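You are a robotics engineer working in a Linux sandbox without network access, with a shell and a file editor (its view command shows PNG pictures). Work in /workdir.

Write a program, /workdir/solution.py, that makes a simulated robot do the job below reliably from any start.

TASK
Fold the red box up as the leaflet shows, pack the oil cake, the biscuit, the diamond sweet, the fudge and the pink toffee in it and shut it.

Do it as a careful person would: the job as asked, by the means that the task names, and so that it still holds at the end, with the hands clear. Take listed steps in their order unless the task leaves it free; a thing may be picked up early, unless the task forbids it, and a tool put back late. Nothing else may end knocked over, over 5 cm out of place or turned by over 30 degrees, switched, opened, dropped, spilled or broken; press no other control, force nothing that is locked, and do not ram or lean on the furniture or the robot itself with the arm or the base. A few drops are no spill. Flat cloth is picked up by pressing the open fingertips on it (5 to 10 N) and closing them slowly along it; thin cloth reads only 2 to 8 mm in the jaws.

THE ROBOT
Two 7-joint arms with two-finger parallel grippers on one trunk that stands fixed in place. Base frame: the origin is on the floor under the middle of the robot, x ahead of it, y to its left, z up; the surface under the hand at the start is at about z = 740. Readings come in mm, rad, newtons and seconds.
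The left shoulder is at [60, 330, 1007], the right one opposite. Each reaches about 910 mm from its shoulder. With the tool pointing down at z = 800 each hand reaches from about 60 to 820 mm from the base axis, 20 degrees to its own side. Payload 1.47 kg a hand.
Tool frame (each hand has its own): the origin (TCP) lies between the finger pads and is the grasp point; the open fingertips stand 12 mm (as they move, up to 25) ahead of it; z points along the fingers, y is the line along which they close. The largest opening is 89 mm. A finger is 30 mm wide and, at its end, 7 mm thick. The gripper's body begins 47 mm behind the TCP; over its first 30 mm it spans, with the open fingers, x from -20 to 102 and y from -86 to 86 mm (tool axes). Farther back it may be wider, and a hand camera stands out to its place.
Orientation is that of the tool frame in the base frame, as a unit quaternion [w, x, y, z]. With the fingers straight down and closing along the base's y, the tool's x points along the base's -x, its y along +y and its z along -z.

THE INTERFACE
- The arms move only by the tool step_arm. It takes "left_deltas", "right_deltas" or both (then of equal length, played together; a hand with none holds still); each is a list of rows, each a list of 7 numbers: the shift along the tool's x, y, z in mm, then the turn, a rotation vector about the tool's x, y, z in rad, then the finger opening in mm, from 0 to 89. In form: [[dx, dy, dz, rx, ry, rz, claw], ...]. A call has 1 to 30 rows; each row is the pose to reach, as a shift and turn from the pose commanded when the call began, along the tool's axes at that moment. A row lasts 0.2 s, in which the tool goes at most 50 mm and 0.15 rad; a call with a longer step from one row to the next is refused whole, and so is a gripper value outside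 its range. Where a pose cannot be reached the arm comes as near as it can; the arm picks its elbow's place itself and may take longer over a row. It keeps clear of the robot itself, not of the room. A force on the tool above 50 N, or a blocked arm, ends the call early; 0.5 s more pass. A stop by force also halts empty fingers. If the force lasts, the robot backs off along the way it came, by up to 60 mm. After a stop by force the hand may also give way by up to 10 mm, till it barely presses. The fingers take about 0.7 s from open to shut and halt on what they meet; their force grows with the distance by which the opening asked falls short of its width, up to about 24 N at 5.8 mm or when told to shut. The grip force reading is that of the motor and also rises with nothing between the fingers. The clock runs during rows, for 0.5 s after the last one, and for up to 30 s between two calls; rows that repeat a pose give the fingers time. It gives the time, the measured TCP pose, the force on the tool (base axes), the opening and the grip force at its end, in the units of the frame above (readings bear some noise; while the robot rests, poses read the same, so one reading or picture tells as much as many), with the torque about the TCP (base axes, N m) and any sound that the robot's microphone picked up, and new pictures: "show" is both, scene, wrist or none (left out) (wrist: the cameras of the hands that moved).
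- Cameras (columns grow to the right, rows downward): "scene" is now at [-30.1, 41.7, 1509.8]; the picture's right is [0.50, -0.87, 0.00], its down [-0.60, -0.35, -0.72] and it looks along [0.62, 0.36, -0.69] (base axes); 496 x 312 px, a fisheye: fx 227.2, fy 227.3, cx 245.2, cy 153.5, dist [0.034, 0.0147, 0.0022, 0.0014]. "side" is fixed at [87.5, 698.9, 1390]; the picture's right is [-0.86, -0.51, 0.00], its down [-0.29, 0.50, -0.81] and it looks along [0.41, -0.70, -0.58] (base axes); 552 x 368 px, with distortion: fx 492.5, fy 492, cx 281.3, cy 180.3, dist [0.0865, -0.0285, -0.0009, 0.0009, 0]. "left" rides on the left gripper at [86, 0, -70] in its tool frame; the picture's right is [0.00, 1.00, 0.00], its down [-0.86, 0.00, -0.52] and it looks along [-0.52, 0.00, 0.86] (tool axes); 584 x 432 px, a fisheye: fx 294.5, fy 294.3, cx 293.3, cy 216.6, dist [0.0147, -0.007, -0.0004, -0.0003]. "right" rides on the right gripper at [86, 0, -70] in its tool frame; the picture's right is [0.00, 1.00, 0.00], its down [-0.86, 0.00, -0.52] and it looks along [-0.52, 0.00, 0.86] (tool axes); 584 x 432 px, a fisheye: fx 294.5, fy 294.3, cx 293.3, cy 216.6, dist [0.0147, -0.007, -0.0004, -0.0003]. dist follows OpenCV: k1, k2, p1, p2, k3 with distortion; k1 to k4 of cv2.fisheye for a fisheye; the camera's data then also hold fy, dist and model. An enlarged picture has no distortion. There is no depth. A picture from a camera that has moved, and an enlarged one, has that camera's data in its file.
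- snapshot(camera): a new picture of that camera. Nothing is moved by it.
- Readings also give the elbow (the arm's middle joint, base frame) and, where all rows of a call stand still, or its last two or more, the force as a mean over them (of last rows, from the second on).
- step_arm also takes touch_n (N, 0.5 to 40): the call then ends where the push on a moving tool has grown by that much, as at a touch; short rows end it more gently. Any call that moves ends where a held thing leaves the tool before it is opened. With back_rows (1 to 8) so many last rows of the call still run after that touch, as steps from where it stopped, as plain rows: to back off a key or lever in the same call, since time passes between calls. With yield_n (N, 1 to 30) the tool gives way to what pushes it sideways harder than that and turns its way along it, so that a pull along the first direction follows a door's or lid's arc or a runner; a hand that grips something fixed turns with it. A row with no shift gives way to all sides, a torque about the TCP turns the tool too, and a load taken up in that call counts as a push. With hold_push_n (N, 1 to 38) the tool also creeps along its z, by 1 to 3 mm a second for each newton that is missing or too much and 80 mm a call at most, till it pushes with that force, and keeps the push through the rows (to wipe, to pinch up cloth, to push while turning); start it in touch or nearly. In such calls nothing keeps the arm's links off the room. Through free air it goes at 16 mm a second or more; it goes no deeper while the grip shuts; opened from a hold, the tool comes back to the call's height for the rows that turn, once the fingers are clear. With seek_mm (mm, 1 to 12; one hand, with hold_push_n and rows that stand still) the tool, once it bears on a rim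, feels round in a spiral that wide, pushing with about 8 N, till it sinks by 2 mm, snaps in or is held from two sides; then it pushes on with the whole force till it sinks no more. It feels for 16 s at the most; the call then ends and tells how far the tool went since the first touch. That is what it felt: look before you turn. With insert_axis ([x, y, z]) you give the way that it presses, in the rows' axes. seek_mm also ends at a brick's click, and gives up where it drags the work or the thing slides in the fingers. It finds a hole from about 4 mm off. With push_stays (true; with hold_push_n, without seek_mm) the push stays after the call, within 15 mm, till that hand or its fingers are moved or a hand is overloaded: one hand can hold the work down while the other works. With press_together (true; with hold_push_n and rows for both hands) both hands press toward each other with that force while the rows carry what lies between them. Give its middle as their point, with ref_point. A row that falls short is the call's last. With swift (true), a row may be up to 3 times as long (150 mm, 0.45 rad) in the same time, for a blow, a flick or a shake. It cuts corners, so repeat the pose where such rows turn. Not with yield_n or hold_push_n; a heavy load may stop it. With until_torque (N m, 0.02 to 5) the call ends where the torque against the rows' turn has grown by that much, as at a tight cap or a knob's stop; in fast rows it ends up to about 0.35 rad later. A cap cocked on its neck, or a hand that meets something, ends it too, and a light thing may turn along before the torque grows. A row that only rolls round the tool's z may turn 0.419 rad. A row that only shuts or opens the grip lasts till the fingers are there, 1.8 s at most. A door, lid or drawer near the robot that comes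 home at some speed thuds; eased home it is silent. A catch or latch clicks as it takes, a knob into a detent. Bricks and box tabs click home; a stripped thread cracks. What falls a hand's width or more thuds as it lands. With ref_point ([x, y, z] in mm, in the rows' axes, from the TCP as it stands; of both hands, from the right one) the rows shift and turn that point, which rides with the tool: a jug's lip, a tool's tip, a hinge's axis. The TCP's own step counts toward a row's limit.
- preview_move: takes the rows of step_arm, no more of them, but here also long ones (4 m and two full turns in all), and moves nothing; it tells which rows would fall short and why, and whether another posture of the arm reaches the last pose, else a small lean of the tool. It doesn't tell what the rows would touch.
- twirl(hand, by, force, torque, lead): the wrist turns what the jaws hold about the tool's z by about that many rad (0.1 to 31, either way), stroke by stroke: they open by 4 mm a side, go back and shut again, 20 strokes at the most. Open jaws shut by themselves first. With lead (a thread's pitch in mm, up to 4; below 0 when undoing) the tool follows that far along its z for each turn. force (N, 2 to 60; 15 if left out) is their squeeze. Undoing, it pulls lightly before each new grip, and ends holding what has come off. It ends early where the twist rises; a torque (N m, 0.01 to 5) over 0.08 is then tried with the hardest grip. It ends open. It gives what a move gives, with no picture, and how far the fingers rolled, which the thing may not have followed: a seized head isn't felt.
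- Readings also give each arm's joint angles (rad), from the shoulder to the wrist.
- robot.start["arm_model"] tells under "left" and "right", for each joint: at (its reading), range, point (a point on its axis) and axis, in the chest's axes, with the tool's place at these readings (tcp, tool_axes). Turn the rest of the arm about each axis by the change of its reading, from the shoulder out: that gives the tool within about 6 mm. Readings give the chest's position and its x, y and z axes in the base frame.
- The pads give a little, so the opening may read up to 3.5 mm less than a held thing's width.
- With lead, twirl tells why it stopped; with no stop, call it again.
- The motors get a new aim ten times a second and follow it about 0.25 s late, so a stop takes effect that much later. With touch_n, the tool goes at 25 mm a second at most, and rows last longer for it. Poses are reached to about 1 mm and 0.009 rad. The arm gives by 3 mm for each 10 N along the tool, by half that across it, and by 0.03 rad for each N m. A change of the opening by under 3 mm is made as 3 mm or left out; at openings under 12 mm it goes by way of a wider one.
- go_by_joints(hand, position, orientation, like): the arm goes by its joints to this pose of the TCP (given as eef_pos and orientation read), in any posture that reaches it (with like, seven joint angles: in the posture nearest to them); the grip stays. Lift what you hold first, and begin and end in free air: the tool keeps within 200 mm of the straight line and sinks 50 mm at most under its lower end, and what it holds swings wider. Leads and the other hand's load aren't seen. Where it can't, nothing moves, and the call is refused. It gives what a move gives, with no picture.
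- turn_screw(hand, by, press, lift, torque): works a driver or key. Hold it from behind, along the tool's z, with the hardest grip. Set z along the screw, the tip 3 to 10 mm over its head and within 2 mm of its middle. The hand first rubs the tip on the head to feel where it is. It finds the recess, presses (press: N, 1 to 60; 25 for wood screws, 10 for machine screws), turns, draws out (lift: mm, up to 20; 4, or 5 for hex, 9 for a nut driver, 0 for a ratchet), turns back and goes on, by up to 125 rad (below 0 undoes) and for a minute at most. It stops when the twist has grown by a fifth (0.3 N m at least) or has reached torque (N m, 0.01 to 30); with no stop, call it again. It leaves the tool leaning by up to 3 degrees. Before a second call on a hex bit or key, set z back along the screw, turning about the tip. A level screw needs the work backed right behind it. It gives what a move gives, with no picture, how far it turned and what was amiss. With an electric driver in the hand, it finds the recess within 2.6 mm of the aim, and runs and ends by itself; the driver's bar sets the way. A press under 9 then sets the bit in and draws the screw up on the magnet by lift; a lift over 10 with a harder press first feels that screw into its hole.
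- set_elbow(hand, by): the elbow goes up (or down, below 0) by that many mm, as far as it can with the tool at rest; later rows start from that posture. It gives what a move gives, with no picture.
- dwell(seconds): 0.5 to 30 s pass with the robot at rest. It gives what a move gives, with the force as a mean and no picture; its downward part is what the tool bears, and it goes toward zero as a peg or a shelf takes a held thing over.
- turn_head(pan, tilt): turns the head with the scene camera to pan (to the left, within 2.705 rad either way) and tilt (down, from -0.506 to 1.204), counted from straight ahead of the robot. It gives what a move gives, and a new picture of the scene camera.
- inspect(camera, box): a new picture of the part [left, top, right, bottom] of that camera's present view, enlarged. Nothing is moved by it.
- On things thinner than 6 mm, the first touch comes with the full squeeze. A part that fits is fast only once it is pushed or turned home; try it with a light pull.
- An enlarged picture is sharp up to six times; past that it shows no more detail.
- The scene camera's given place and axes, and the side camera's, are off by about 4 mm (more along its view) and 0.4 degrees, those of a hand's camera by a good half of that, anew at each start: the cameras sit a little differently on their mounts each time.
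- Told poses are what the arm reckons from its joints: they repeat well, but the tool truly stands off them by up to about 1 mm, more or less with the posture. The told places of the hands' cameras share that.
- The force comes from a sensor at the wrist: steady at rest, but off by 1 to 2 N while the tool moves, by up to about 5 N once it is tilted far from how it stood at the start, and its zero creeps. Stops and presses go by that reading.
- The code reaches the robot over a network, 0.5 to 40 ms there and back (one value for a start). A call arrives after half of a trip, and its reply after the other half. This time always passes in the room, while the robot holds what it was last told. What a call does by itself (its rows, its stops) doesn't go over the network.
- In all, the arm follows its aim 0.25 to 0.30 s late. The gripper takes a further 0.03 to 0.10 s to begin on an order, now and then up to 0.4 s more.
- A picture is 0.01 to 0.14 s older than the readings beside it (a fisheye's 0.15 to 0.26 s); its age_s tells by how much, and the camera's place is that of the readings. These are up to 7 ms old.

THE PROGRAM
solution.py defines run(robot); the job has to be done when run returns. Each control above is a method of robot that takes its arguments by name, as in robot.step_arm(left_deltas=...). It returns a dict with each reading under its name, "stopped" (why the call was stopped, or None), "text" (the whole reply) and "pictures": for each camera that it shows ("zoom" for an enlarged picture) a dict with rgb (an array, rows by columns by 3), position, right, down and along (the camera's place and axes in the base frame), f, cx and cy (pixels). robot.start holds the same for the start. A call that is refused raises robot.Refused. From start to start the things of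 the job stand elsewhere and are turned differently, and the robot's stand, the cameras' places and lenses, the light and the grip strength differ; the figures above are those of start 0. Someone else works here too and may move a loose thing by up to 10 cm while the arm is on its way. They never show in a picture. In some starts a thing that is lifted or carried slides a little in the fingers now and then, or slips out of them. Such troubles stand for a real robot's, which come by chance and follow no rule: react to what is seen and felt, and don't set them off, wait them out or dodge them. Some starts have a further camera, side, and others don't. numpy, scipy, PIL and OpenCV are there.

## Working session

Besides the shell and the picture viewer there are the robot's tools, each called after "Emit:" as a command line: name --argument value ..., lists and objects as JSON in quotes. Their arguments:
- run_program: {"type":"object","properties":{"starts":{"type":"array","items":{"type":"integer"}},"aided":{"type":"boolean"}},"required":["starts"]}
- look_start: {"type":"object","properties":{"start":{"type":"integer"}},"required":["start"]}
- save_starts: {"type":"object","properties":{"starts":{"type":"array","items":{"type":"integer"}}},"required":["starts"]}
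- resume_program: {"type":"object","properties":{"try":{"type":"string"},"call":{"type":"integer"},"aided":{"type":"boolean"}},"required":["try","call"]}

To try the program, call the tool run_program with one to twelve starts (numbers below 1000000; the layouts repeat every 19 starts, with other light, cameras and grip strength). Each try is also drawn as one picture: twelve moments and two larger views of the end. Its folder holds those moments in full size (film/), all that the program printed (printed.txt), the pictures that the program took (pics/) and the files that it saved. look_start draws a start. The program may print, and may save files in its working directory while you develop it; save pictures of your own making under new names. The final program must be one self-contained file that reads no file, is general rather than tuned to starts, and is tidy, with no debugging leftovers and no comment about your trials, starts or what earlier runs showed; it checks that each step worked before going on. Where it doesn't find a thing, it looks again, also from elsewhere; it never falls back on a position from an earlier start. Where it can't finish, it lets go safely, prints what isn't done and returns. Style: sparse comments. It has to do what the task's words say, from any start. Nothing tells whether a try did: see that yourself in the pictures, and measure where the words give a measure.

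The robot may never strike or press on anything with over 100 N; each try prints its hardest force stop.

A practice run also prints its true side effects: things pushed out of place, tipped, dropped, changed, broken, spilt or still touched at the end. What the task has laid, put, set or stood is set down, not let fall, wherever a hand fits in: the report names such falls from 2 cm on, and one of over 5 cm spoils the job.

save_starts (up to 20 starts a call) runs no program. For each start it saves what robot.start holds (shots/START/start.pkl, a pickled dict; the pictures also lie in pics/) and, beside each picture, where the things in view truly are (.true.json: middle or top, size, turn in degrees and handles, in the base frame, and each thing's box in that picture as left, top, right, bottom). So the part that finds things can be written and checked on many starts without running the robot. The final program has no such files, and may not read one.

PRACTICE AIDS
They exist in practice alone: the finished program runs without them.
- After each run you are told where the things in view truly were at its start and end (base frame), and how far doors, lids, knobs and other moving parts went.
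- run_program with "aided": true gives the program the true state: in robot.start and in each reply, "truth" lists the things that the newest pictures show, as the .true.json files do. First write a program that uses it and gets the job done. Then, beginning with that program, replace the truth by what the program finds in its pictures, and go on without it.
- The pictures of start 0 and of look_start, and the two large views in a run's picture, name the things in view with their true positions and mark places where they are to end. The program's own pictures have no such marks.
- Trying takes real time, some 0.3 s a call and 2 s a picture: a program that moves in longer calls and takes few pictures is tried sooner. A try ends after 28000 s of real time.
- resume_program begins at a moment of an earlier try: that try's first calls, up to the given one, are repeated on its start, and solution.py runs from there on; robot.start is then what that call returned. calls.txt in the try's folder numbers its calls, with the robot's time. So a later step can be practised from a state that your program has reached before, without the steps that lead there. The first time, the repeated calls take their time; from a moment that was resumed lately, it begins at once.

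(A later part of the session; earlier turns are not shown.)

```bash
cd /workdir && cut -c1-260 runs/071_start228/log.txt | sed -n '45,125p'
```

```text
[40] 74.0 swing<stand_aside go_by_joints |r F=[0.  0.3 0. ] w=88.8 q=[-39 -37  -1 136  -1  81 -40]
   == calibrate ('left',) -> True [413.4 -63.  187.1] err=[ 0.5 -1.   0.1]  [1.0]
[41] 77.5 park<overview  |l F=[-0.2  0.6 -0.5] w=88.4 q=[-18 -18  49 133  15  59 -68] |r F=[-0.2  0.1 -0.2] w=88.8 q=[-51 -27  56 136  25  63  73]
[42]  picture<overview snapshot
   == look  -> None [413.1 -63.3 187.2] err=[ 0.8 -0.8  0.2]  [1.0]
[43] 79.5 swing<turn_left go_by_joints |l F=[ 0.2  0.3 -0.2] w=88.4 q=[ 34 -11   0 134   0  58 -49]
[44] 82.0 fold_side<g  |l F=[0.1 0.1 0. ] w=40.4 |r F=[0.  0.3 0.5] w=0.0
[45] 83.3 touch<holding  |r F=[0.1 0.6 1.1] w=0.0
[46] 84.9 holding<fold_side  |r F=[1.6 2.  8.8] w=0.0
[47] 86.5 holding<fold_side  |r F=[ 3.2  2.9 17.5] w=0.0
[48] 88.0 holding<fold_side  |r F=[ 0.9  2.  25.6] w=0.0
[49] 89.6 holding<fold_side  |r F=[ 1.4  0.6 30.1] w=0.0
[50] 90.8 touch<bite  |l F=[0.1 0.1 0.2] w=40.4
[51] 92.6 bite<g  |l F=[ 3.6 -0.6  4.8] w=41.2 gf=2.3
[52] 93.8 bite<g  |l F=[ 8.8 -0.1  3.6] w=42.4 gf=5.3
[53] 94.9 bite<g  |l F=[12.  -0.4  4.5] w=43.2 gf=5.9
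   == bite ('left', 0, 131.5, 12.5) -> [119.4  -0.6] [413.1 -63.3 187.2]   
[54] 95.9 arc<lift_side  |l F=[ 0.1  0.3 -0.3] w=40.4 STOP stopped in row 3 (right hand): the force on the tool passed its limit at 50 N (the readings are from after the stop); the commanded pose is now the measured one
[55] 97.5 holding<fold_side  |r F=[-0.1  0.3  0.4] w=0.0 ERR=[ 5.3 -1.1 19.4] ERRrot=[  3. -18.   3.]
[56] 98.4 settle<let_go  |r F=[-0.   0.2  0.4] w=0.0
[57] 101.2 let_go<g  |r F=[0.  0.2 0.2] w=10.0 q=[-52 -16  72 131  49  57  74]
[58] 102.1 settle<let_go  |l F=[-0.  -0.  -0.3] w=40.4
[59] 104.9 let_go<g  |l F=[ 0.2  0.2 -0.2] w=50.4
   == let_go () -> None [414.8 -63.1 187.2]   
[60] 107.1 park<overview  |l F=[-0.  -0.6 -0.2] w=88.8 |r F=[0.5 0.5 0. ] w=88.8 q=[-56 -30  60 135  29  65  69]
[61]  picture<overview snapshot
   == look  -> None [417.4 -61.3 186.9] err=[ 0.4 -1.8 -0.1]  [1.0]
[62] 109.8 fold_side<g  |l F=[-0.1 -0.2  0. ] w=39.6 |r F=[0.2 0.2 0.4] w=0.0 q=[-96 -29 124 131  74  48  56]
[63] 111.0 touch<holding  |r F=[ 0.2 -0.   0.9] w=0.0 q=[-97 -30 125 131  75  48  55]
[64] 112.6 holding<fold_side  |r F=[1.8 1.9 9.8] w=0.0 q=[-97 -30 125 131  76  48  55]
[65] 114.2 holding<fold_side  |r F=[ 1.4  2.9 17.2] w=0.0 q=[-97 -30 125 131  76  48  54]
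[66] 115.8 holding<fold_side  |r F=[ 3.   2.7 25.1] w=0.0 q=[-97 -30 125 131  77  48  54] <red box [419.0, -61.0, 741.0] -173.0 0>
[67] 117.3 holding<fold_side  |r F=[-0.6  0.8 30. ] w=0.0 q=[-96 -30 125 132  77  47  53]
[68] 118.5 touch<bite  |l F=[ 0.   0.1 -0.5] w=39.6
[69] 120.3 bite<g  |l F=[ 4.  -0.7  4.4] w=40.8 gf=2.0
[70] 121.4 bite<g  |l F=[ 9.6 -0.   4. ] w=42.0 gf=5.7
[71] 122.6 bite<g  |l F=[11.4 -1.3  4.7] w=42.4 gf=6.0
[72] 124.3 bite<g  |l F=[12.6 -2.3  5.7] w=42.8 gf=7.2
   == bite ('left', 0, 131.5, 12.5) -> [119.2  -0.7] [417.4 -61.3 186.9]   
[73] 126.7 arc<lift_side  |l F=[12.8 -0.4  0.8] w=42.8 gf=6.7 RS=26
[74] 128.6 arc<lift_side  |l F=[12.2 -3.2  8.1] w=42.8 gf=6.8 RS=51
[75] 129.4 lift_side<fold_side  |l F=[ 8.  -1.6  3.6] w=42.0 gf=4.1 ERR=[26.9  3.   2.5] ODD left hand out of reach, approached as far as the arm can: row 1 (row 1: the arm would meet the other arm; short by 4.0 mm and 0.0 rad)
[76] 130.1 lift_side<fold_side  |l F=[ 7.7 -1.3  4. ] w=41.6 gf=4.3 ERR=[26.9  3.   2.5] ODD left hand out of reach, approached as far as the arm can: row 1 (row 1: the arm would meet the other arm; short by 8.0 mm and 0.017 rad)
[77] 130.9 lift_side<fold_side  |l F=[ 7.8 -1.3  4. ] w=41.6 gf=4.1 ERR=[26.9  3.   2.5] ODD left hand out of reach, approached as far as the arm can: row 1 (row 1: the arm would meet the other arm; short by 27.0 mm and 0.017 rad)
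[78] 132.5 holding<fold_side  |r F=[-0.1  0.3  0. ] w=0.0 ERR=[-1.3 -3.   4.5] q=[-93 -26 120 132  71  48  58] RS=24
[79] 133.4 settle<let_go  |r F=[-0.1  0.4 -0.1] w=0.0 q=[-93 -26 120 132  71  48  58]
[80] 136.2 let_go<g  |r F=[0.2 0.3 0.2] w=10.0 q=[-54 -12  76 132  47  53  76]
[81] 137.1 settle<let_go  |l F=[ 0.  -0.1 -0.2] w=40.0
[82] 139.9 let_go<g  |l F=[ 0.1  0.2 -0.5] w=50.1
   == let_go () -> None [419.6 -61.  186.9]   
[83] 142.1 park<overview  |l F=[-0.1 -0.5 -0.4] w=88.8 |r F=[0.5 0.6 0. ] w=88.8 q=[-56 -29  60 134  28  64  71]
[84]  picture<overview snapshot
   == look  -> None [421.6 -60.7 186.5] err=[ 0.3 -1.4 -0.5]  [0.78]
[85] 144.8 fold_side<g  |l F=[0.2 0.6 0.6] w=40.0 |r F=[0.3 0.1 0.1] w=0.0 q=[-98 -29 125 131  73  47  57] RS=18
[86] 146.2 touch<holding  |r F=[ 0.2 -0.1  1.1] w=0.0 q=[-98 -30 126 131  74  47  56]
[87] 147.7 holding<fold_side  |r F=[2.8 2.6 8.9] w=0.0 q=[-98 -30 126 131  75  47  56]
[88] 149.3 holding<fold_side  |r F=[ 1.2  2.5 16.8] w=0.0 q=[-98 -30 126 131  75  47  55]
[89] 150.8 holding<fold_side  |r F=[ 2.3  2.3 25.2] w=0.0 q=[-98 -30 126 131  76  47  55]
[90] 152.4 holding<fold_side  |r F=[ 0.8  0.9 30.2] w=0.0 q=[-98 -30 126 131  76  47  54]
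[91] 153.4 touch<bite  |l F=[-0.1  0.1 -0.2] w=40.0
   == bite ('left', 0, 131.5, 12.5) -> None [421.6 -60.7 186.5]   
[92] 154.2 fold_side<g  |l F=[ 0.2 -0.2 -0.1] w=40.0 ERR=[ -0.5   0.8 -69.6] ODD left hand out of reach, approached as far as the arm can: row 1 (row 1: the arm would meet the other arm; short by 24.0 mm and 0.0 rad)
[93] 155.7 holding<fold_side  |r F=[0.1 0.1 0.3] w=0.0 ERR=[-0.3 -2.2  5.7] q=[-94 -26 121 132  70  48  59]
[94] 156.7 settle<let_go  |r F=[0.2 0.2 0.3] w=0.0 q=[-94 -26 121 132  70  48  59]
[95] 159.5 let_go<g  |r F=[ 0.3 -0.3  0.4] w=10.0
[96] 160.4 settle<let_go  |l F=[ 0.   0.1 -0.3] w=40.0
[97] 163.2 let_go<g  |l F=[ 0.   0.  -0.3] w=50.1
   == let_go () -> None [421.6 -60.7 186.5]   
[98] 165.3 park<overview  |l F=[ 0.  -0.3 -0.2] w=88.8 |r F=[ 0.4  0.6 -0.2] w=88.8
[99]  picture<overview snapshot
   == look  -> None [420.5 -61.1 186.6] err=[ 0.3 -1.  -0.4]  [0.78]
[100] 168.1 fold_side<g  |l F=[0.1 0.3 0.1] w=40.0 |r F=[0.2 0.1 0.1] w=0.0 q=[-100  -27  128  131   72   46   57]
[101] 169.4 touch<holding  |r F=[0.3 0.2 0.8] w=0.0 q=[-100  -28  128  131   74   46   56]
[102] 171.0 holding<fold_side  |r F=[2.3 1.7 8.4] w=0.0 q=[-100  -28  128  131   74   46   56]
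[103] 172.5 holding<fold_side  |r F=[ 1.8  3.2 17.1] w=0.0 q=[-100  -28  128  131   74   45   56]
[104] 174.1 holding<fold_side  |r F=[ 2.2  1.9 25. ] w=0.0 q=[-100  -28  128  131   75   45   55]
[105] 175.6 holding<fold_side  |r F=[ 0.6  1.5 29.6] w=0.0 q=[-100  -28  128  132   76   45   54]
[106] 176.6 touch<bite  |l F=[0.2 0.2 0.4] w=40.4
   == bite ('left', 0, 131.5, 12.5) -> None [420.5 -61.1 186.6]   
[107] 177.4 fold_side<g  |l F=[-0.3  0.  -0.4] w=40.0 ERR=[ -0.9   1.4 -65.1] ODD left hand out of reach, approached as far as the arm can: row 1 (row 1: the arm would meet the other arm; short by 5.0 mm and 0.0 rad)
[108] 178.1 fold_side<g  |l F=[ 0.3  0.1 -0.6] w=40.0 ERR=[ -0.4   0.2 -65. ] ODD left hand out of reach, approached as far as the arm can: row 1 (row 1: the arm would meet the other arm; short by 35.0 mm and 0.0 rad)
```

```bash
cd /workdir && cat src/1_model.py src/2_vision.py
```

```text
"""Folds the red mailer box, packs the five sweets in it and shuts it.

Box frame: origin on the table under the middle of the box's floor, +y toward the lid, z up.
A place is (x, y, yaw) on the table, a pose is (position, rotation, finger opening).
Lengths are in mm, angles in degrees.
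"""
import re
from collections import namedtuple
from contextlib import contextmanager, suppress

import cv2
import numpy as np
from scipy.ndimage import distance_transform_edt, map_coordinates
from scipy.optimize import least_squares
from scipy.spatial.transform import Rotation

TABLE = 740.0
DOWN = np.diag([-1.0, 1.0, -1.0])
FACING = np.diag([1.0, -1.0, -1.0])
ACROSS = np.array([[0, 1, 0], [1, 0, 0], [0, 0, -1.0]])
SHOULDERS = {'left': np.array([60, 330, 1007.0]), 'right': np.array([60, -330, 1007.0])}
WRIST = 247


class Unfinished(Exception):
    pass


class Stopped(Unfinished):
    pass


def vec(*values):
    return np.array(values, float)


def spin(rotvec):
    return Rotation.from_rotvec(np.radians(rotvec)).as_matrix()


def rx(a):
    return spin([a, 0, 0])


def ry(a):
    return spin([0, a, 0])


def rz(a):
    return spin([0, 0, a])


def cos_sin(a):
    return np.cos(np.radians(a)), np.sin(np.radians(a))


def bearing(v):
    return np.degrees(np.arctan2(v[1], v[0]))


def wrap(a, middle=0.0, period=360):
    return (a - middle + period / 2) % period - period / 2 + middle


def placed(points, place):
    return points @ rz(place[2]).T + vec(place[0], place[1], TABLE)


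def unplaced(points, place):
    return (points - vec(place[0], place[1], TABLE)) @ rz(place[2])


def spread(points, places):
    """The points as they lie at each of the places."""
    c, s = (v[:, None] for v in cos_sin(places[:, 2]))
    x, y = np.transpose(points)[:2]
    return np.stack([places[:, :1] + c * x - s * y, places[:, 1:2] + s * x + c * y], -1)


# ---------------------------------------------------------------- the card

def mirrored(half):
    return half + [(-x, y) for x, y in half[::-1]]


def card_panels():
    """Per panel: its parent, a point on its crease, the axis of its fold, its outline in the flat blank."""
    panels = {
        'floor': (None, (0, -83), (1, 0), mirrored([(81.5, -81.5), (81.5, 81.5)])),
        'back': ('floor', (0, 81.5), (1, 0), mirrored([(81.5, 81.5), (81.5, 131.5)])),
        'lid': ('back', (0, 131.5), (1, 0), mirrored([(77, 131.5), (77, 285)])),
        'tuck': ('lid', (0, 285), (1, 0), mirrored([(71.5, 285), (60.5, 326.5)])),
        'front': ('floor', (0, -81.5), (-1, 0), mirrored([(81.5, -131.2), (81.5, -81.5)])),
        'top': ('front', (0, -131.2), (-1, 0), mirrored([(78, -138), (78, -131.2)])),
        'inner': ('top', (0, -138), (-1, 0),
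                  mirrored([(29, -185), (31, -187.5), (59, -187.5), (61, -185), (75, -185), (78, -138)])),
    }
    side = [(81.5, -78.5), (131, -78.5), (131, 78.5), (81.5, 78.5)]
    wing = [(77, 137.5), (93, 145.5), (106.5, 161.5), (118.5, 184), (118.5, 262), (77, 278)]
    ear = [(85.5, 78), (129.2, 78), (129.2, 115), (120, 136.4), (85.5, 136.4)]
    for s in (1, -1):
        panels['side', s] = ('floor', (81.5 * s, 0), (0, -s), [(s * x, y) for x, y in side][::s])
        panels['wing', s] = ('lid', (77 * s, 0), (0, -s), [(s * x, y) for x, y in wing][::s])
        for e in (1, -1):
            panels['ear', s, e] = (('side', s), (0, 78 * e), (e, 0), [(s * x, e * y) for x, y in ear][::s * e])
    return panels


PANELS = card_panels()


def frame(name, folds):
    """Rotation and shift that take a panel from the flat blank to where the folds put it."""
    if name is None:
        return np.eye(3), np.zeros(3)
    parent, point, axis, _ = PANELS[name]
    rot, shift = frame(parent, folds)
    if not folds.get(name):
        return rot, shift
    point, turn = vec(*point, 1.5), spin(vec(*axis, 0) * folds[name])
    return rot @ turn, rot @ (point - turn @ point) + shift


def folded(name, points, folds):
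    rot, shift = frame(name, folds)
    return points @ rot.T + shift


def lifted(outline, height):
    return np.insert(np.array(outline, float), 2, height, 1)


def card_shapes(folds):
    return [folded(name, lifted(panel[3], 3), folds) for name, panel in PANELS.items()]


def rim(outline, gap):
    """Points along an anticlockwise outline, with their outward normals."""
    points, normals = [], []
    for a, b in zip(np.array(outline, float), np.roll(outline, -1, 0)):
        length = np.linalg.norm(b - a)
        n = max(1, round(length / gap))
        points += [a + (b - a) * (i + 0.5) / n for i in range(n)]
        normals += [vec(b[1] - a[1], a[0] - b[0]) / length] * n
    return np.array(points), np.array(normals)


RIMS = {name: rim(panel[3], 7) for name, panel in PANELS.items()}


# ---------------------------------------------------------------- the sweets

def oblong(half_x, low, high):
    return np.array(mirrored([(half_x, low), (half_x, high)]), float)


def disc(radius):
    return radius * np.transpose(cos_sin(np.arange(0, 360, 22.5)))


# The jaws close along an outline's y. band: the heights between which a sweet shows its colour.
# A shade is a tone, counted from that of the table, with its tolerance; a second one stands for glare.
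Sweet = namedtuple('Sweet', 'outline height period grips slot band shades')
SWEETS = {
    'oil cake': Sweet(disc(23.5), 29, 15, (40,), (-41, 19, 191), (1, 10), [((0.52, -0.38, -0.95), (0.16, 0.22, 0.55))]),
    'biscuit': Sweet(disc(24.5), 16, 15, (47.3, 46.3, 45.3, 44), (-21, -33, 259), (0, 16),
                     [((0.25, -0.9, -0.55), (0.17, 0.35, 0.9)), ((0.13, -0.48, -0.3), (0.1, 0.14, 0.7))]),
    'diamond sweet': Sweet(vec((24.3, 15.9), (-10.4, 15.9), (-24.3, -15.9), (10.4, -15.9)), 17, 180, (30.1, 29.1, 28),
                           (6, 27, 204), (14, 17),
                           [((0.02, -0.09, 0.1), (0.08, 0.055, 0.42)), ((-0.07, -0.025, 0.2), (0.05, 0.035, 0.3))]),
    'fudge': Sweet(oblong(22, -15, 15), 20, 180, (28.3, 27.3, 26), (38, -29, 178), (6, 20),
                   [((0.17, -0.03, -1.25), (0.13, 0.17, 0.55)), ((0.04, 0.04, -0.25), (0.07, 0.06, 0.5))]),
    'pink toffee': Sweet(oblong(17, -17, 17), 18, 90, (32.3, 31.3, 30), (47, 29, 180), (2, 18),
                         [((0.27, 0.2, -0.1), (0.16, 0.08, 0.45))]),
}
BOARD, BOARD_TOP = oblong(75, -120, 120), 8
INSIDE, WALLS = oblong(71, -64, 68), oblong(79, -73, 77)


# ---------------------------------------------------------------- pictures

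def remounted(pic, mount):
    """The picture, with its camera shifted and turned along the camera's own axes."""
    axes = np.array([pic['right'], pic['down'], pic['along']])
    return {**pic, 'eye': pic['position'] + mount[:3] @ axes, 'axes': spin(mount[3:]).T @ axes}


def project(pic, points):
    q = (points - pic['eye']) @ pic['axes'].T
    r = np.hypot(q[..., 0], q[..., 1]) + 1e-9
    t = np.minimum(np.arctan2(r, q[..., 2]), 1.6)
    t = t * (1 + sum(k * t ** (2 * i + 2) for i, k in enumerate(pic['dist'])))
    return q[..., :2] * (t / r)[..., None] * vec(pic['f'], pic['fy']) + vec(pic['cx'], pic['cy'])


def sample(image, pixels, outside=0):
    pixels = np.float32(pixels)
    return cv2.remap(np.float32(image), pixels[..., 0], pixels[..., 1], cv2.INTER_LINEAR, borderValue=outside)


class TopView:
    """A picture as it falls on a level plane; rows run along y, columns along x."""

    def __init__(self, pic, middle, half, cell, height=0):
        self.eye, self.cell, self.height = pic['eye'], cell, height
        steps = np.arange(-half, half + cell, cell, float)
        self.cells = np.stack(np.meshgrid(steps + middle[0], steps + middle[1]), -1)
        self.rgb = sample(pic['rgb'], project(pic, np.insert(self.cells, 2, TABLE + height, 2)))

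    def cover(self, shapes, place, corner=None, size=None):
        """Mask of the cells that convex shapes at this place hide."""
        mask = np.zeros(size or self.cells.shape[:2], np.float32)
        corner = self.cells[0, 0] if corner is None else corner
        for shape in shapes:
            rays = placed(shape, place) - self.eye
            flat = self.eye[:2] + rays[:, :2] * (TABLE + self.height - self.eye[2]) / rays[:, 2:]
            cv2.fillConvexPoly(mask, cv2.convexHull(np.int32((flat - corner) / self.cell * 8)), 1, shift=3)
        return mask

    def match(self, votes, shapes, near, radius, yaws, halo=0):
        """The place at which the shapes cover the best votes, and their mean vote there less that of a halo."""
        half = round(radius / self.cell)
        votes = np.pad(np.float32(votes), half, 'edge' if halo else 'constant')
        best = (None, -np.inf)
        for yaw in yaws:
            mask = self.cover(shapes, (*near[:2], yaw), near[:2] - half * self.cell, (2 * half + 1,) * 2)
            ring = cv2.dilate(mask, np.ones((3, 3)), iterations=round(halo / self.cell)) - mask
            weights = mask / mask.sum() - 1.6 * ring / max(ring.sum(), 1)
            _, score, _, (u, v) = cv2.minMaxLoc(cv2.matchTemplate(votes, weights, cv2.TM_CCORR))
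            if score > best[1]:
                best = (vec(*self.cells[v, u], yaw), score)
        return best


def is_red(rgb):
    r, g, b = np.moveaxis(np.float32(rgb), -1, 0)
    return (r > 1.9 * g + 4) & (r > 1.9 * b) & (g < 1.4 * b + 8) & (r > 25)


def card_votes(rgb):
    return np.where(is_red(rgb), 1.0, -1.0 * (rgb[..., 1] > 60))


def match_card(pic, folds, near):
    """The flat blank may lie any way round; once folded, it is sought about as it was turned."""
    view, place = TopView(pic, near, 600, 5), vec(*near[:2], near[2] if folds else 200)
    for turn in (45 if folds else 180, 9):
        yaws = place[2] + np.arange(-turn, turn + 1, 3)
        place, score = view.match(card_votes(view.rgb), card_shapes(folds), place, 350, yaws)
    return place if score > 0.3 else None


def card_mask(pic, place, folds):
    mask = np.zeros(pic['rgb'].shape[:2], np.float32)
    for name, (points, _) in RIMS.items():
        for face in (0, 3):
            pixels = project(pic, placed(folded(name, lifted(points, face), folds), place))
            cv2.fillPoly(mask, [np.int32(pixels * 8)], 1, shift=3)
    return mask


def guess_folds(pics, place, folds, options):
    """Of the angles that each fold may have, the one that explains the red best; the expected one in doubt."""
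    votes, folds = [card_votes(pic['rgb']) for pic in pics], dict(folds)

    def agreement(trial):
        return sum((card_mask(pic, place, trial) * vote).sum() for pic, vote in zip(pics, votes))

    for name, angles in options.items():
        scores = [agreement({**folds, name: a}) for a in angles]
        if max(scores) > agreement(folds) + 80 * len(pics):
            folds[name] = angles[np.argmax(scores)]
    return folds


def silhouette(pic, place, folds):
    """Per panel, the points of its outline that stand out against the background, their pixels and normals."""
    mask, found = card_mask(pic, place, folds), {}
    for name, (points, normals) in RIMS.items():
        def pixels(flat, face):
            return project(pic, placed(folded(name, lifted(flat, face), folds), place))
        at = pixels(points, 3)
        out = (pixels(points + normals[:, ::-1] * vec(-1, 1), 3) - at)[:, ::-1] * vec(-1, 1)
        out *= np.sign((out * (pixels(points + normals, 3) - at)).sum(1, keepdims=True) + 1e-9)
        out /= np.linalg.norm(out, axis=1, keepdims=True)
        rot, shift = frame(name, folds)
        face = 3.0 * ((unplaced(pic['eye'], place) - shift) @ rot[:, 2] > 1.5)
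        at = pixels(points, face)
        clear = sample(mask, at[:, None] + out[:, None] * vec(4, 7, 10)[:, None], 1).max(1) < 0.5
        if clear.any():
            found[name] = lifted(points, face)[clear], at[clear], out[clear]
    return found


def find_edges(pic, at, out, span):
    """How far along each normal the red card gives way to something lighter; nan where it doesn't."""
    steps = np.arange(-span - 3, span + 3.1, 0.5)
    rgb = sample(pic['rgb'], at[:, None] + out[:, None] * steps[:, None])
    tint = rgb[..., 0] - rgb[..., 1]
    inner, outer = rgb[:, :-12], rgb[:, 12:]
    valid = is_red(inner) & ~is_red(outer) & (outer[..., 1] > 1.4 * inner[..., 1])
    drop = (tint[:, 4:-8] - tint[:, 8:-4]) * valid
    rows, best = np.arange(len(at))[:, None], drop.argmax(1)
    near = best[:, None] + np.arange(12)
    slope = np.maximum(tint[rows, near] - tint[rows, near + 1], 0) ** 2 + 1e-6
    return np.where(drop.max(1) > 8, (slope * (steps[near] + 0.25)).sum(1) / slope.sum(1), np.nan)


def fit_card(pics, place, folds, loose=(), calibrate=False):
    """Fits the card's place, the loose folds and, if asked, the camera's mount to the card's edges.

    Also gives the share of the expected silhouette that was found where it belongs.
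    """
    def unpack(x):
        views = [remounted(pic, x[-6:]) for pic in pics] if calibrate else pics
        return views, x[:3], {**folds, **dict(zip(loose, wrap(x[3:])))}

    def misses(x):
        views, where, angles = unpack(x)
        errors = []
        for i, parts, target, out in seen:
            points = np.vstack([folded(name, part[0], angles) for name, part in parts.items()])
            errors.append(((project(views[i], placed(points, where)) - target) * out).sum(1))
        return np.concatenate(errors)

    first = x = np.r_[place, [folds.get(name, 0) for name in loose], np.zeros(6 * calibrate)]
    doubt = np.r_[30, 30, 10, [15] * len(loose), [2, 2, 3, 0.3, 0.3, 0.3] * calibrate]
    for span in (20, 10, 4, 3):
        views, where, angles = unpack(x)
        seen = []
        for i, pic in enumerate(views):
            parts = silhouette(pic, where, angles)
            if parts:
                at, out = (np.vstack([part[k] for part in parts.values()]) for k in (1, 2))
                seen.append((i, parts, at + out * find_edges(pic, at, out, span)[:, None], out))
        if not seen:
            return place, folds, np.zeros(6), 0
        x = least_squares(lambda v: np.r_[np.nan_to_num(misses(v)), (v - first) / doubt], x,
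                          loss='cauchy', f_scale=span / 4, x_scale=doubt, max_nfev=12).x
    return *unpack(x)[1:], x[-6:] if calibrate else np.zeros(6), np.mean(np.abs(misses(x)) < 2)


def tones(rgb):
    r, g, b = np.moveaxis(np.log(rgb + 5.0), -1, 0)
    return np.stack([r - g, b - g, g], -1)


def table_tone(pic):
    seen = tones(pic['rgb'][::4, ::4]).reshape(-1, 3)
    pale = (np.abs(seen[:, :2] - (0.1, -0.15)) < 0.22).all(1) & (seen[:, 2] > 4.3)
    return np.median(seen[pale] if pale.any() else seen, 0)


def find_board(pic, near):
    view = TopView(pic, near, 350, 4, BOARD_TOP)
    red, blue, _ = np.moveaxis(tones(view.rgb) - table_tone(pic), -1, 0)
    place, score = view.match((red < -0.2) & (blue < -0.2), [lifted(BOARD, BOARD_TOP)], near, 170, range(0, 180, 6), 16)
    return place if score > 0.4 else None


def likeness(seen, tone, tolerance):
    return 1 / (1 + (((seen - tone) / tolerance) ** 2).sum(2) ** 2 / 9)


def find_sweet(pic, sweet, near, base, board):
    """The sweet's place on ground of this height, and how well it fits there."""
    shape = np.vstack([lifted(sweet.outline, base + z) for z in sweet.band])
    pic, place = {**pic, 'rgb': pic['rgb'][:240]}, near  # the fingers fill the rows below
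    for half, cell, step in ((150, 2, 12), (50, 0.8, 3)):
        view = TopView(pic, place, half, cell, base + 10)
        seen = tones(cv2.GaussianBlur(view.rgb, (0, 0), 0.7)) - table_tone(pic)
        table = likeness(seen, (0, 0, -0.2), (0.03, 0.03, 0.4)) * (1 - view.cover([lifted(BOARD, BOARD_TOP)], board))
        card = likeness(seen, (0.86, 0, -1.3), (0.13, 0.1, 1.5))
        leaf = np.clip((-0.07 - seen[..., :2].max(2)) / 0.03, 0, 1)
        votes = np.max([likeness(seen, *shade) for shade in sweet.shades], 0) * (1 - table) * (1 - card) * (1 - leaf)
        place, score = view.match(votes, [shape], place, 50, range(0, sweet.period, step) if sweet.period > 45 else [0], 10)
    return place, score
```

```bash
cd /workdir && cat src/3_plan.py src/4_poses.py src/5_arms.py src/7_run.py
```

```text
# ---------------------------------------------------------------- where to work

BLANK = np.vstack([rim(panel[3], 25)[0] for panel in PANELS.values()])
OVERSTROKE = 1.5  # fingertips grip the card no better than the table does, so it lags behind them
TRAY = rim(PANELS['floor'][3], 25)[0]

# Ground that the card covers, ground that the hands sweep, and where the wrists have to go.
FOLDING = (BLANK, [(-30, -218), (0, -218), (30, -218), (-200, -70), (-200, 0), (-200, 70), (-165, 160), (-165, -160)],
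           {'left': [(150, 0, 270), (207, -15, 240), (0, -55, 275), (-20, -85, 245), (0, -78, 320)],
            'right': [(-233, 15, 276), (134, 223, 275), (-20, 115, 245)]})
PACKING = (np.vstack([TRAY, TRAY + (0, 200)]), [(-70, -125), (0, -125), (70, -125), (-140, -80), (-140, 80), (-150, 250)],
           {'left': [(-41, 19, 337), (6, 27, 337)],
            'right': [(168, 277, 376), (108, 195, 310), (-167, 500, 377), (0, 20, 320)]})


class Ground:
    """What stands around the flat blank, as the scene camera sees it."""

    def __init__(self, pic, place):
        self.view = view = TopView(pic, (600, -200), 600, 5)
        self.corner = view.cells[0, 0].copy()
        x, y = np.moveaxis(view.cells, -1, 0)
        card = (cv2.dilate(view.cover(card_shapes({}), place), np.ones((7, 7))) > 0) & (view.rgb.argmax(2) == 0)
        high, low = view.rgb.max(2), view.rgb.min(2)
        coloured = (high - low > 0.45 * high + 5) & ~card
        things = cv2.dilate(cv2.erode(np.uint8(coloured), np.ones((3, 3))), np.ones((5, 5)))
        drawings = self.drawings(is_red(view.rgb) & ~card, (high > 80) & ~coloured)
        self.edge = self.near_edge(view.rgb[..., 1], ~card & (np.abs(y + 150) < 300))
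        things[x < np.polyval(self.edge, y) + 15] = 0
        blocked = (things > 0) | (distance_transform_edt(drawings == 0) * view.cell < 55) & drawings.any()
        self.room = (distance_transform_edt(~blocked) - distance_transform_edt(blocked)) * view.cell

    @staticmethod
    def drawings(red, paper):
        """The hull of the leaflet's red drawings."""
        count, labels = cv2.connectedComponents(cv2.morphologyEx(np.uint8(red), cv2.MORPH_OPEN, np.ones((3, 3))))
        hull = np.zeros(red.shape, np.uint8)
        for label in range(1, count):
            blob = np.uint8(labels == label)
            ring = cv2.dilate(blob, np.ones((9, 9))) > cv2.dilate(blob, np.ones((5, 5)))
            if blob.sum() > 20 and paper[ring].mean() > 0.35:
                hull |= blob
        if hull.any():
            cv2.fillConvexPoly(hull, cv2.convexHull(cv2.findNonZero(hull)), 1)
        return hull

    def near_edge(self, light, usable):
        """Slope and offset of the line x(y) at which the dark floor ends."""
        x, y = np.moveaxis(self.view.cells[:, 2:-2], -1, 0)
        rise = np.clip(light[:, 4:] - light[:, :-4], 0, 90) * (usable[:, 4:] & usable[:, :-4])
        lines = []
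        for slope in np.linspace(-0.15, 0.15, 13):
            support, offsets = np.histogram(x - slope * y, np.arange(152.5, 400, 5), weights=rise)
            lines.append((support.max(), slope, offsets[support.argmax()] + 2.5))
        return max(lines)[1:]

    def overlap(self, points, places, margin):
        """How far the points come within the margin of something, at each of the places."""
        columns, rows = np.moveaxis(spread(points, places) - self.corner, -1, 0) / self.view.cell
        return np.maximum(margin - map_coordinates(self.room, [rows, columns], order=1, mode='nearest'), 0)

    def cost(self, work, places):
        card, hands, wrists = work
        total = (((places - (450, -130, 180)) / (15, 25, 2)) ** 2).sum(1)
        for points, margin, weight in ((card, 0, 0.3), (card, 20, 0.02), (hands, 0, 2), (hands, 25, 0.05)):
            total += weight * self.overlap(points, places, margin).max(1) ** 2
        total += np.maximum(np.polyval(self.edge, places[:, 1]) + 150 - places[:, 0], 0) ** 2 / 4
        for hand, points in wrists.items():
            level = np.linalg.norm(spread(points, places) - SHOULDERS[hand][:2], axis=2)
            span = np.hypot(level, TABLE + np.array(points)[:, 2] - SHOULDERS[hand][2])
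            total += (np.maximum(span - 675, 0) ** 2 / 8 + np.maximum(255 - span, 0) ** 2 / 4).sum(1)
        return total

    def best(self, work):
        places = np.mgrid[360:540:10, -330:-40:6, 168:204:4].reshape(3, -1).T.astype(float)
        return places[self.cost(work, places).argmin()]

    def route(self, start, goal):
        """Places along which the blank slides from start to goal, bent around what is in the way."""
        def bent(x):
            return np.vstack([start, x.reshape(-1, 3), goal])

        def strain(x):
            stretch = np.diff(bent(x), axis=0) * (1, 1, 2)
            return np.r_[stretch.ravel(), self.overlap(BLANK, bent(x)[1:-1], 35).max(1)]

        return bent(least_squares(strain, np.linspace(start, goal, 14)[1:-1].ravel(), max_nfev=60).x)


# ---------------------------------------------------------------- poses in the box frame

AWAY = (vec(0, 400, 300), DOWN, 89)


def reach(opening):
    """How far the fingertips stand ahead of the TCP."""
    return np.interp(opening, [0, 15, 30, 50, 70, 89], [24.7, 25.1, 25.0, 22.8, 18.8, 12.2])


def tip_at(point, rot, opening, x=0, y=0):
    """The pose that puts the point (x, y) of the fingertips' plane there."""
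    return point - rot @ vec(x, y, reach(opening)), rot, opening


def raised(pose, height):
    return pose[0] + vec(0, 0, height), pose[1], pose[2]


def withdrawn(pose, distance):
    return pose[0] - pose[1][:, 2] * distance, pose[1], pose[2]


def between(a, b, t):
    turn = Rotation.from_matrix(a[1].T @ b[1]).as_rotvec()
    return a[0] + (b[0] - a[0]) * t, a[1] @ Rotation.from_rotvec(turn * t).as_matrix(), b[2]


def at_wall(azimuth, poses):
    """Poses made for the wall at +x, carried over to the wall at this azimuth."""
    turn, flip = rz(azimuth), rz(180 if azimuth else 0)
    return [(turn @ position, turn @ rot @ flip, opening) for position, rot, opening in poses]


def finger(x, z, tilt, opening, pad=0, y=0, lean=0):
    """Fingers that close along x and lean toward +x; pad picks the outer (1) or the inner (-1) one."""
    return tip_at(vec(x, y, z), rx(-lean) @ ry(tilt) @ ACROSS, opening, y=pad * opening / 2)


def holder(end, x, y, opening, lean=25):
    """Fingertips' corners on the box's floor, the hand leaning toward the lid (1) or the front (-1)."""
    return tip_at(vec(x, y, 3), rz(90 - 90 * end) @ rx(-lean) @ ACROSS, opening, x=15)


def behind_wall(radius, angle, gap):
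    c, s = cos_sin(angle)
    return 81.5 + radius * c + gap * s, 1.5 + radius * s - gap * c


def crease_path():
    """Under a side that stands a little open, then over with it far past upright, for it springs back."""
    under = [(72, 24, 12), (68, 8, 15), (62, 5, 17), (55, 5, 17), (51, 6, 17), (48, 10, 17), (45, 15, 17),
             (40.5, 21, 17), (34.5, 26, 17), (27.5, 30, 18), (17.5, 33, 20)]
    path = [finger(81.5 + x, z, tilt, 0, y=-15) for x, z, tilt in under]
    for a in [*np.linspace(90, 149, 6), *[152] * 55]:
        gap = np.interp(a, (90, 105, 120, 135, 150), (4, 0, -2, -3, -4))
        path.append(finger(*behind_wall(38, a, gap), np.interp(a, (90, 140), (23, 36)), 0, y=-15))
    path += [finger(*behind_wall(40, a, 12), 30, 0, y=-15) for a in (125, 105, 85)]
    return path + [finger(115, 50, 20, 0), finger(125, 90, 10, 0)]


def ear_path(side, end):
    """One finger sweeps the ear inward, and the jaws pinch it against its side wall."""
    def at(x, y, z=19, opening=24):
        return finger(side * (81.5 + x), z, 0, opening, -side, end * (78 + y), end * 20)

    approach, sweep = [at(53, 47, z, 13) for z in (91, 66)], [at(53, 47, 40, 13), at(53, 47, 19, 13), at(41, 50), at(22, 57)]
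    for a in np.arange(12.5, 126, 12.5):
        c, s = cos_sin(a)
        radius = np.interp(a, (0, 70, 100), (43, 44, 42))
        x = np.interp(a, (0, 60, 70, 100), (13, 8.3, 8, 1)) - radius * s + 1.5 * c
        sweep.append(at(x, radius * c + 1.5 * s + 14, 19, max(24, np.interp(a, (75, 110), (14, 4)) - x)))
    sweep += [at(-29, -17, 19, 33), at(-26, -22, 19, 29)] + [at(-23, -24, 19, 26)] * 10
    release = [at(-31, -14, 19, 36), at(-38, 2, 19, 46), at(-38, 20, 19, 56), at(-36, 32, 33, 56), at(-36, 36, 92, 56)]
    return approach, sweep, release


def scoop_path(edge, z):
    """Drags the front flap's edge up, slips a corner of the finger under it and swings the flap up."""
    def pad(x, height, tilt, roll, yaw):
        return tip_at(vec(x, -15, height), rz(yaw) @ rx(-roll) @ ry(tilt) @ ACROSS, 40, -15, 20)

    x = edge - 3.6
    path = [pad(edge - 3.6 * t * t, z + 26 * t, 6 + 4 * t, 0, -4 * t) for t in (0.15, 0.4, 0.7, 1, 1, 1)]
    path += [pad(x, 24, 10 + 15 * t, 25 * t, -4) for t in (0.25, 0.5, 0.75, 1, 1, 1)]
    path += [pad(x + 6 * t * t, 24, 25, 25, -4 + 26 * t) for t in (0.25, 0.5, 0.75, 1, 1, 1)]
    for a in (18, 24, 29, 35, 35, 35, 40, 46, 51, 57, 62, 62, 62):
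        c, s = cos_sin(a)
        path.append(pad(83.5 + 98.5 * c, 98.5 * s - 2, 25, 25, 22))
    return path, [pad(161, 90, 25, 20, 15), pad(196, 80, 25, 10, 5), pad(211, 60, 25, 0, 0)]


def roll_path():
    """Raises the front wall, rolls its inner half over the ears and pinches it home."""
    path = [finger(205, 30, 25, 0), finger(190, 16, 25, 0), finger(178, 16, 25, 0)]
    for a, gap in ((26, 14), (38, 13), (50, 12), (64, 10), (78, 8), (90, 5), (100, 2)):
        path.append(finger(*behind_wall(88, a, gap), 25, 0))
    over = [(60, 82, 25, 25), (51, 74, 25, 50), (44, 64, 22, 62), (47, 57, 20, 52), (48, 50, 18, 46), (47, 43, 15, 44),
            (46, 38, 12, 42), (46, 33, 9, 40), (48, 26, 6, 38), (49, 15, 3, 35), (53, 7, 0, 30), (55, 5.5, 0, 28)]
    path += [finger(*waypoint, pad=-1) for waypoint in over]
    return path + [finger(73, 5.5, 0, 18), finger(78, 6, 0, 8), finger(79, 7.5, 0, 0)]


def wall(z, opening, tilt=0, out=0):
    """Astride the front wall, the tray tipped over its front edge by tilt."""
    position, rot, _ = at_wall(-90, [finger(78 + out, z, 0, opening)])[0]
    return folded('floor', position, {'floor': tilt}), rx(tilt) @ rot, opening


def flap(name, angle, opening, **folds):
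    """Astride a wing or the tuck flap, the hand coming from beyond the lid."""
    x, y, azimuth = 0, 303, 90
    if name != 'tuck':
        slant = np.interp(angle, (0, 30, 90), (10, 15, 45))
        x, y, azimuth = name[1] * np.interp(slant, (10, 45), (103, 100)), 243, 90 - name[1] * slant
    rot, shift = frame(name, {**folds, name: angle})
    return tip_at(rot @ vec(x, y, 1.5) + shift, rot @ rz(azimuth - 90) @ rx(-90) @ DOWN, opening)


def wing_path(side):
    """A slanted finger presses a standing wing nearly flat onto the lid, and the lid onto the table."""
    way = [(116, 120), (116, 90), (109, 58), (104, 45), (99, 38), (90, 37), (84, 36.5), (78, 35), (72, 32), (67, 28.5),
           (62, 23), (58, 18), *[(55, 13)] * 45, (60, 32), (75, 50), (90, 75), (90, 120)]
    return [finger(side * x, z, -25 * side, 0, y=215) for x, z in way]


def pusher(gap=0, **folds):
    """Closed fingers on the outside of the lid."""
    slope = sum(folds.values())
    pitch = np.interp(slope, (38, 60, 90, 130, 180), (28, 38, 52, 70, 75))
    point = vec(0, 262, -gap - 7 * abs(cos_sin(slope - pitch)[0]))
    return tip_at(folded('lid', point, folds), rx(pitch - 90) @ DOWN, 0)


def clasp(lid, along=210, opening=89, pitch=None):
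    """Open fingers, one on the nearly shut lid and one behind the back wall, where it keeps the box from sliding."""
    point = folded('lid', vec(0, along, 0), {'back': 90, 'lid': lid})
    pitch = pitch or np.degrees(np.arcsin((84 - point[1]) / opening))
    return tip_at(point, rx(pitch - 90) @ DOWN, opening, y=-opening / 2)


def guide(y, z, lean=25):
    """Closed fingers that slope over the front wall, their upper corner at this point."""
    return tip_at(vec(0, y, z), rx(lean) @ rz(180) @ ACROSS, 0, x=-15)


def tucker(lid, tuck=122):
    """Closed fingers on the outside of the tuck flap."""
    along, lean = np.interp(lid, (74, 81), (315, 299)), np.interp(lid, (62, 74), (40, 25))
    return guide(*folded('tuck', vec(0, along, 0), {'back': 90, 'lid': lid, 'tuck': tuck})[1:], lean)


# ---------------------------------------------------------------- poses and room for the sweets

CARRY = 66


def grasp(place, lean, z, opening):
    """Fingertips at this height above the table, the camera on the side of the place's yaw."""
    return tip_at(vec(place[0], place[1], TABLE + z), rz(place[2]) @ ry(lean) @ FACING, opening)


def vantage(point, azimuth, z):
    """A pose from which the left camera sees the point, as nearly from above as the arm reaches."""
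    way = point[:2] - 20 * vec(*cos_sin(azimuth)) - SHOULDERS['left'][:2]
    most = np.sqrt(690 ** 2 - (TABLE + z + WRIST - SHOULDERS['left'][2]) ** 2)
    return np.r_[SHOULDERS['left'][:2] + way * min(1, most / np.linalg.norm(way)), TABLE + z], rz(azimuth) @ FACING, 89


def footprint(name, place):
    return spread(SWEETS[name].outline, place[None])[0]


def jaws(opening, thickness):
    return rim(oblong(15, -opening / 2 - thickness, opening / 2 + thickness), 8)[0]


def beyond(points, outline):
    """How far points lie outside a convex outline; below 0 inside it."""
    on, normals = rim(outline, 500)
    return (points @ normals.T - (on * normals).sum(1)).max(-1)


def crowding(points, outlines):
    return sum(np.maximum(5 - beyond(points, outline).min(-1), 0) ** 2 for outline in outlines)


def jutting(points, outline):
    return np.maximum(beyond(points, outline).max(-1) + 3, 0) ** 2


def best_grasp(sweet, place, others, box):
    """Place, lean and opening of the grasp that is best within reach and clear of the others and of the box."""
    options = []
    for azimuth in wrap(place[2] + np.arange(0, 360, sweet.period), 345):
        at = vec(*place[:2], azimuth)
        in_box = np.r_[unplaced(np.r_[place[:2], 0], box)[:2], azimuth - box[2]]
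        for gap in (16, 8) if 190 < azimuth < 480 else ():
            opening = np.ptp(sweet.outline[:, 1]) + gap
            cost = crowding(spread(jaws(opening, 10), at[None]), others) + (abs(azimuth - 270) / 100 - gap / 2)
            fingers = spread(jaws(opening, 17), in_box[None])
            if beyond(in_box[:2], WALLS) < 0:
                cost += jutting(fingers, WALLS) + 100 * (cos_sin(in_box[2])[1] > 0.4)
            else:
                cost += crowding(fingers, [PANELS['floor'][3]])
            for lean in range(-15, 16, 3):
                position, rot, _ = grasp(at, lean, CARRY, opening)
                span = np.linalg.norm(position - WRIST * rot[:, 2] - SHOULDERS['left'])
                options.append((np.sum(cost) + max(span - 695, 0) ** 2 / 10 + abs(lean) / 3, at, lean, opening))
    return min(options, key=lambda option: option[0])[1:]


def free_slot(sweet, others):
    """The place in the box, nearest to the one meant for the sweet, that leaves room for it and the fingers."""
    slots = np.vstack([sweet.slot, np.mgrid[-51:52:3, -45:49:3, 170:271:20].reshape(3, -1).T])
    body, opening = spread(np.vstack([rim(sweet.outline, 8)[0], (0, 0)]), slots), np.ptp(sweet.outline[:, 1]) + 7
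    cost = crowding(body, others) + crowding(spread(jaws(opening, 10), slots), others)
    cost += 5 * jutting(body, INSIDE) + 5 * jutting(spread(jaws(opening, 17), slots), WALLS)
    return slots[np.argmin(cost + np.linalg.norm((slots - sweet.slot) / (10, 10, 30), axis=1))]


# ---------------------------------------------------------------- the robot

class Arms:
    """Plays paths of poses in the base frame, and keeps track of what each hand was last told."""

    def __init__(self, robot):
        self.robot, self.reply = robot, robot.start
        self.aim = {hand: (*self.pose(hand), 89) for hand in SHOULDERS}
        self.strained = set()
        self.mounts = {camera: np.zeros(6) for camera in ('scene', 'left', 'right')}

    def pose(self, hand):
        w, x, y, z = self.reply[hand + '_orientation']
        return vec(*self.reply[hand + '_eef_pos']), Rotation.from_quat([x, y, z, w]).as_matrix()

    def sync(self, hand):
        self.aim[hand] = (self.pose(hand)[0], *self.aim[hand][1:])

    def fingertip(self, hand, x=0):
        position, rot = self.pose(hand)
        return position + rot @ vec(x, 0, reach(self.aim[hand][2]))

    def force(self, hand):
        return vec(*self.reply.get(hand + '_mean force', self.reply[hand + '_force']))

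    def width(self, hand):
        return self.reply[hand + '_gripper_width']

    def is_twisted(self, hand):
        joints = np.degrees(self.reply[hand + '_joint angles'])
        return abs(joints[0]) > 140 or abs(joints[2]) > (45 if joints[1] < 0 else 140) or abs(joints[4]) > 80

    def picture(self, camera):
        return remounted(self.robot.snapshot(camera=camera)['pictures'][camera], self.mounts[camera])

    def rows(self, paths, stride):
        rows, last = [], self.aim
        for i in range(max(map(len, paths.values()))):
            goal = {hand: path[min(i, len(path) - 1)] for hand, path in paths.items()}
            count = 1 + int(max(max(np.linalg.norm(pose[0] - last[hand][0]) / stride,
                                    Rotation.from_matrix(last[hand][1].T @ pose[1]).magnitude() / 0.14)
                                for hand, pose in goal.items()))
            rows += [{hand: between(last[hand], goal[hand], (k + 1) / count) for hand in goal} for k in range(count)]
            last = goal
        return rows

    def delta(self, hand, pose):
        position, rot, _ = self.aim[hand]
        return np.r_[rot.T @ (pose[0] - position), Rotation.from_matrix(rot.T @ pose[1]).as_rotvec(), pose[2]].tolist()

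    def settle(self, hand):
        """A hand that stopped under load stood off its aim; that shows again once the load is gone."""
        if hand in self.strained and np.linalg.norm(self.force(hand)) < 2.5:
            self.reply = self.robot.step_arm(**{hand + '_deltas': [self.delta(hand, self.aim[hand])] * 2})
            self.aim[hand] = (*self.pose(hand), self.aim[hand][2])
            self.strained.remove(hand)

    def play(self, paths, stride=45, **options):
        """Runs through the paths; tells whether a touch that was asked for ended them."""
        for hand in paths:
            self.settle(hand)
        rows, restarts = self.rows(paths, stride), 0
        while rows:
            size = -(-len(rows) // -(-len(rows) // 30))
            deltas = {hand + '_deltas': [self.delta(hand, row[hand]) for row in rows[:size]] for hand in paths}
            self.reply = self.robot.step_arm(**deltas, **options)
            stop = self.reply['stopped'] or ''
            short = re.search(r'out of reach.*?row (\d+).*?short by ([\d.]+) mm', self.reply['text'])
            if not stop and not short:
                self.aim.update(rows[size - 1])
                rows = rows[size:]
                continue
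            number = re.search(r'in row (\d+)', stop) or short
            rows = rows[int(number.group(1)) - 1 if number else size - 1:]
            for hand in paths:
                self.aim[hand] = (*self.pose(hand), rows[0][hand][2])
                if np.linalg.norm(self.force(hand)) > 4:
                    self.strained.add(hand)
            if 'as much as was asked' in stop:
                return True
            restarts += 1
            if stop and 'left the tool' not in stop or short and float(short.group(2)) > 20 or restarts > 10:
                raise Stopped(f"a move was stopped ({stop or 'out of reach'})")
            rows = self.rows({hand: [row[hand] for row in rows[bool(short):]] for hand in paths}, stride)
        return False

    def touch(self, hand, pose, force, stride=3):
        """Feels its way toward the pose; tells whether it met something."""
        start = self.aim[hand]
        if not self.play({hand: [pose]}, stride, touch_n=force):
            return False
        way = pose[0] - start[0]
        self.aim[hand] = between(start, pose, (self.pose(hand)[0] - start[0]) @ way / (way @ way))
        return True

    def fly(self, pose):
        """Moves the left hand, rolling it the way round that its wrist allows."""
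        if self.is_twisted('left'):
            clear = (vec(520, 120, TABLE + 260), *self.aim['left'][1:])
            with suppress(Stopped):
                self.play({'left': [clear]})
            self.swing('left', clear)
        start = self.aim['left']
        azimuth = np.mean([wrap(bearing(rot[:, 0]), 345) for rot in (start[1], pose[1])])
        middle = np.r_[(start[0] + pose[0])[:2] / 2, max(start[0][2], pose[0][2])]
        self.play({'left': [(middle, rz(azimuth) @ FACING, pose[2]), pose, pose, pose]})

    def swing(self, hand, pose):
        """Goes through free air by the joints, to a posture with the elbow up and the roll untangled."""
        position, rot, _ = pose
        sign = 1 if hand == 'right' else -1
        heading = bearing(position - WRIST * rot[:, 2] - SHOULDERS[hand])
        like = np.radians([sign * heading, 20, 0, 110, 0, 75, sign * wrap(heading - bearing(rot[:, 0]))])
        x, y, z, w = Rotation.from_matrix(rot).as_quat().tolist()
        self.reply = self.robot.go_by_joints(hand=hand, position=position.tolist(), orientation=[w, x, y, z], like=like.tolist())
        if self.reply['stopped']:
            self.aim[hand] = (*self.pose(hand), self.aim[hand][2])
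            raise Stopped(f"a move was stopped ({self.reply['stopped']})")
        self.aim[hand] = (position, rot, self.aim[hand][2])


def run(robot):
    job = Job(robot)
    steps = [('fold the tray', job.fold_tray),
             ('fold the lid', lambda: job.attempt("fold the lid's flaps", job.fold_lid)),
             ('find the sweets', job.find_sweets),
             *[(f'pack the {name}', lambda name=name: job.attempt(f'pack the {name}', job.pack, name)) for name in SWEETS],
             ('shut the box', lambda: job.attempt('shut the lid', job.shut))]
    try:
        while steps:
            steps[0][1]()
            steps.pop(0)
    except (Unfinished, robot.Refused) as trouble:
        job.let_go()
        print(f'Gave up: {trouble}. Not done: ' + ', '.join(what for what, _ in steps))
```

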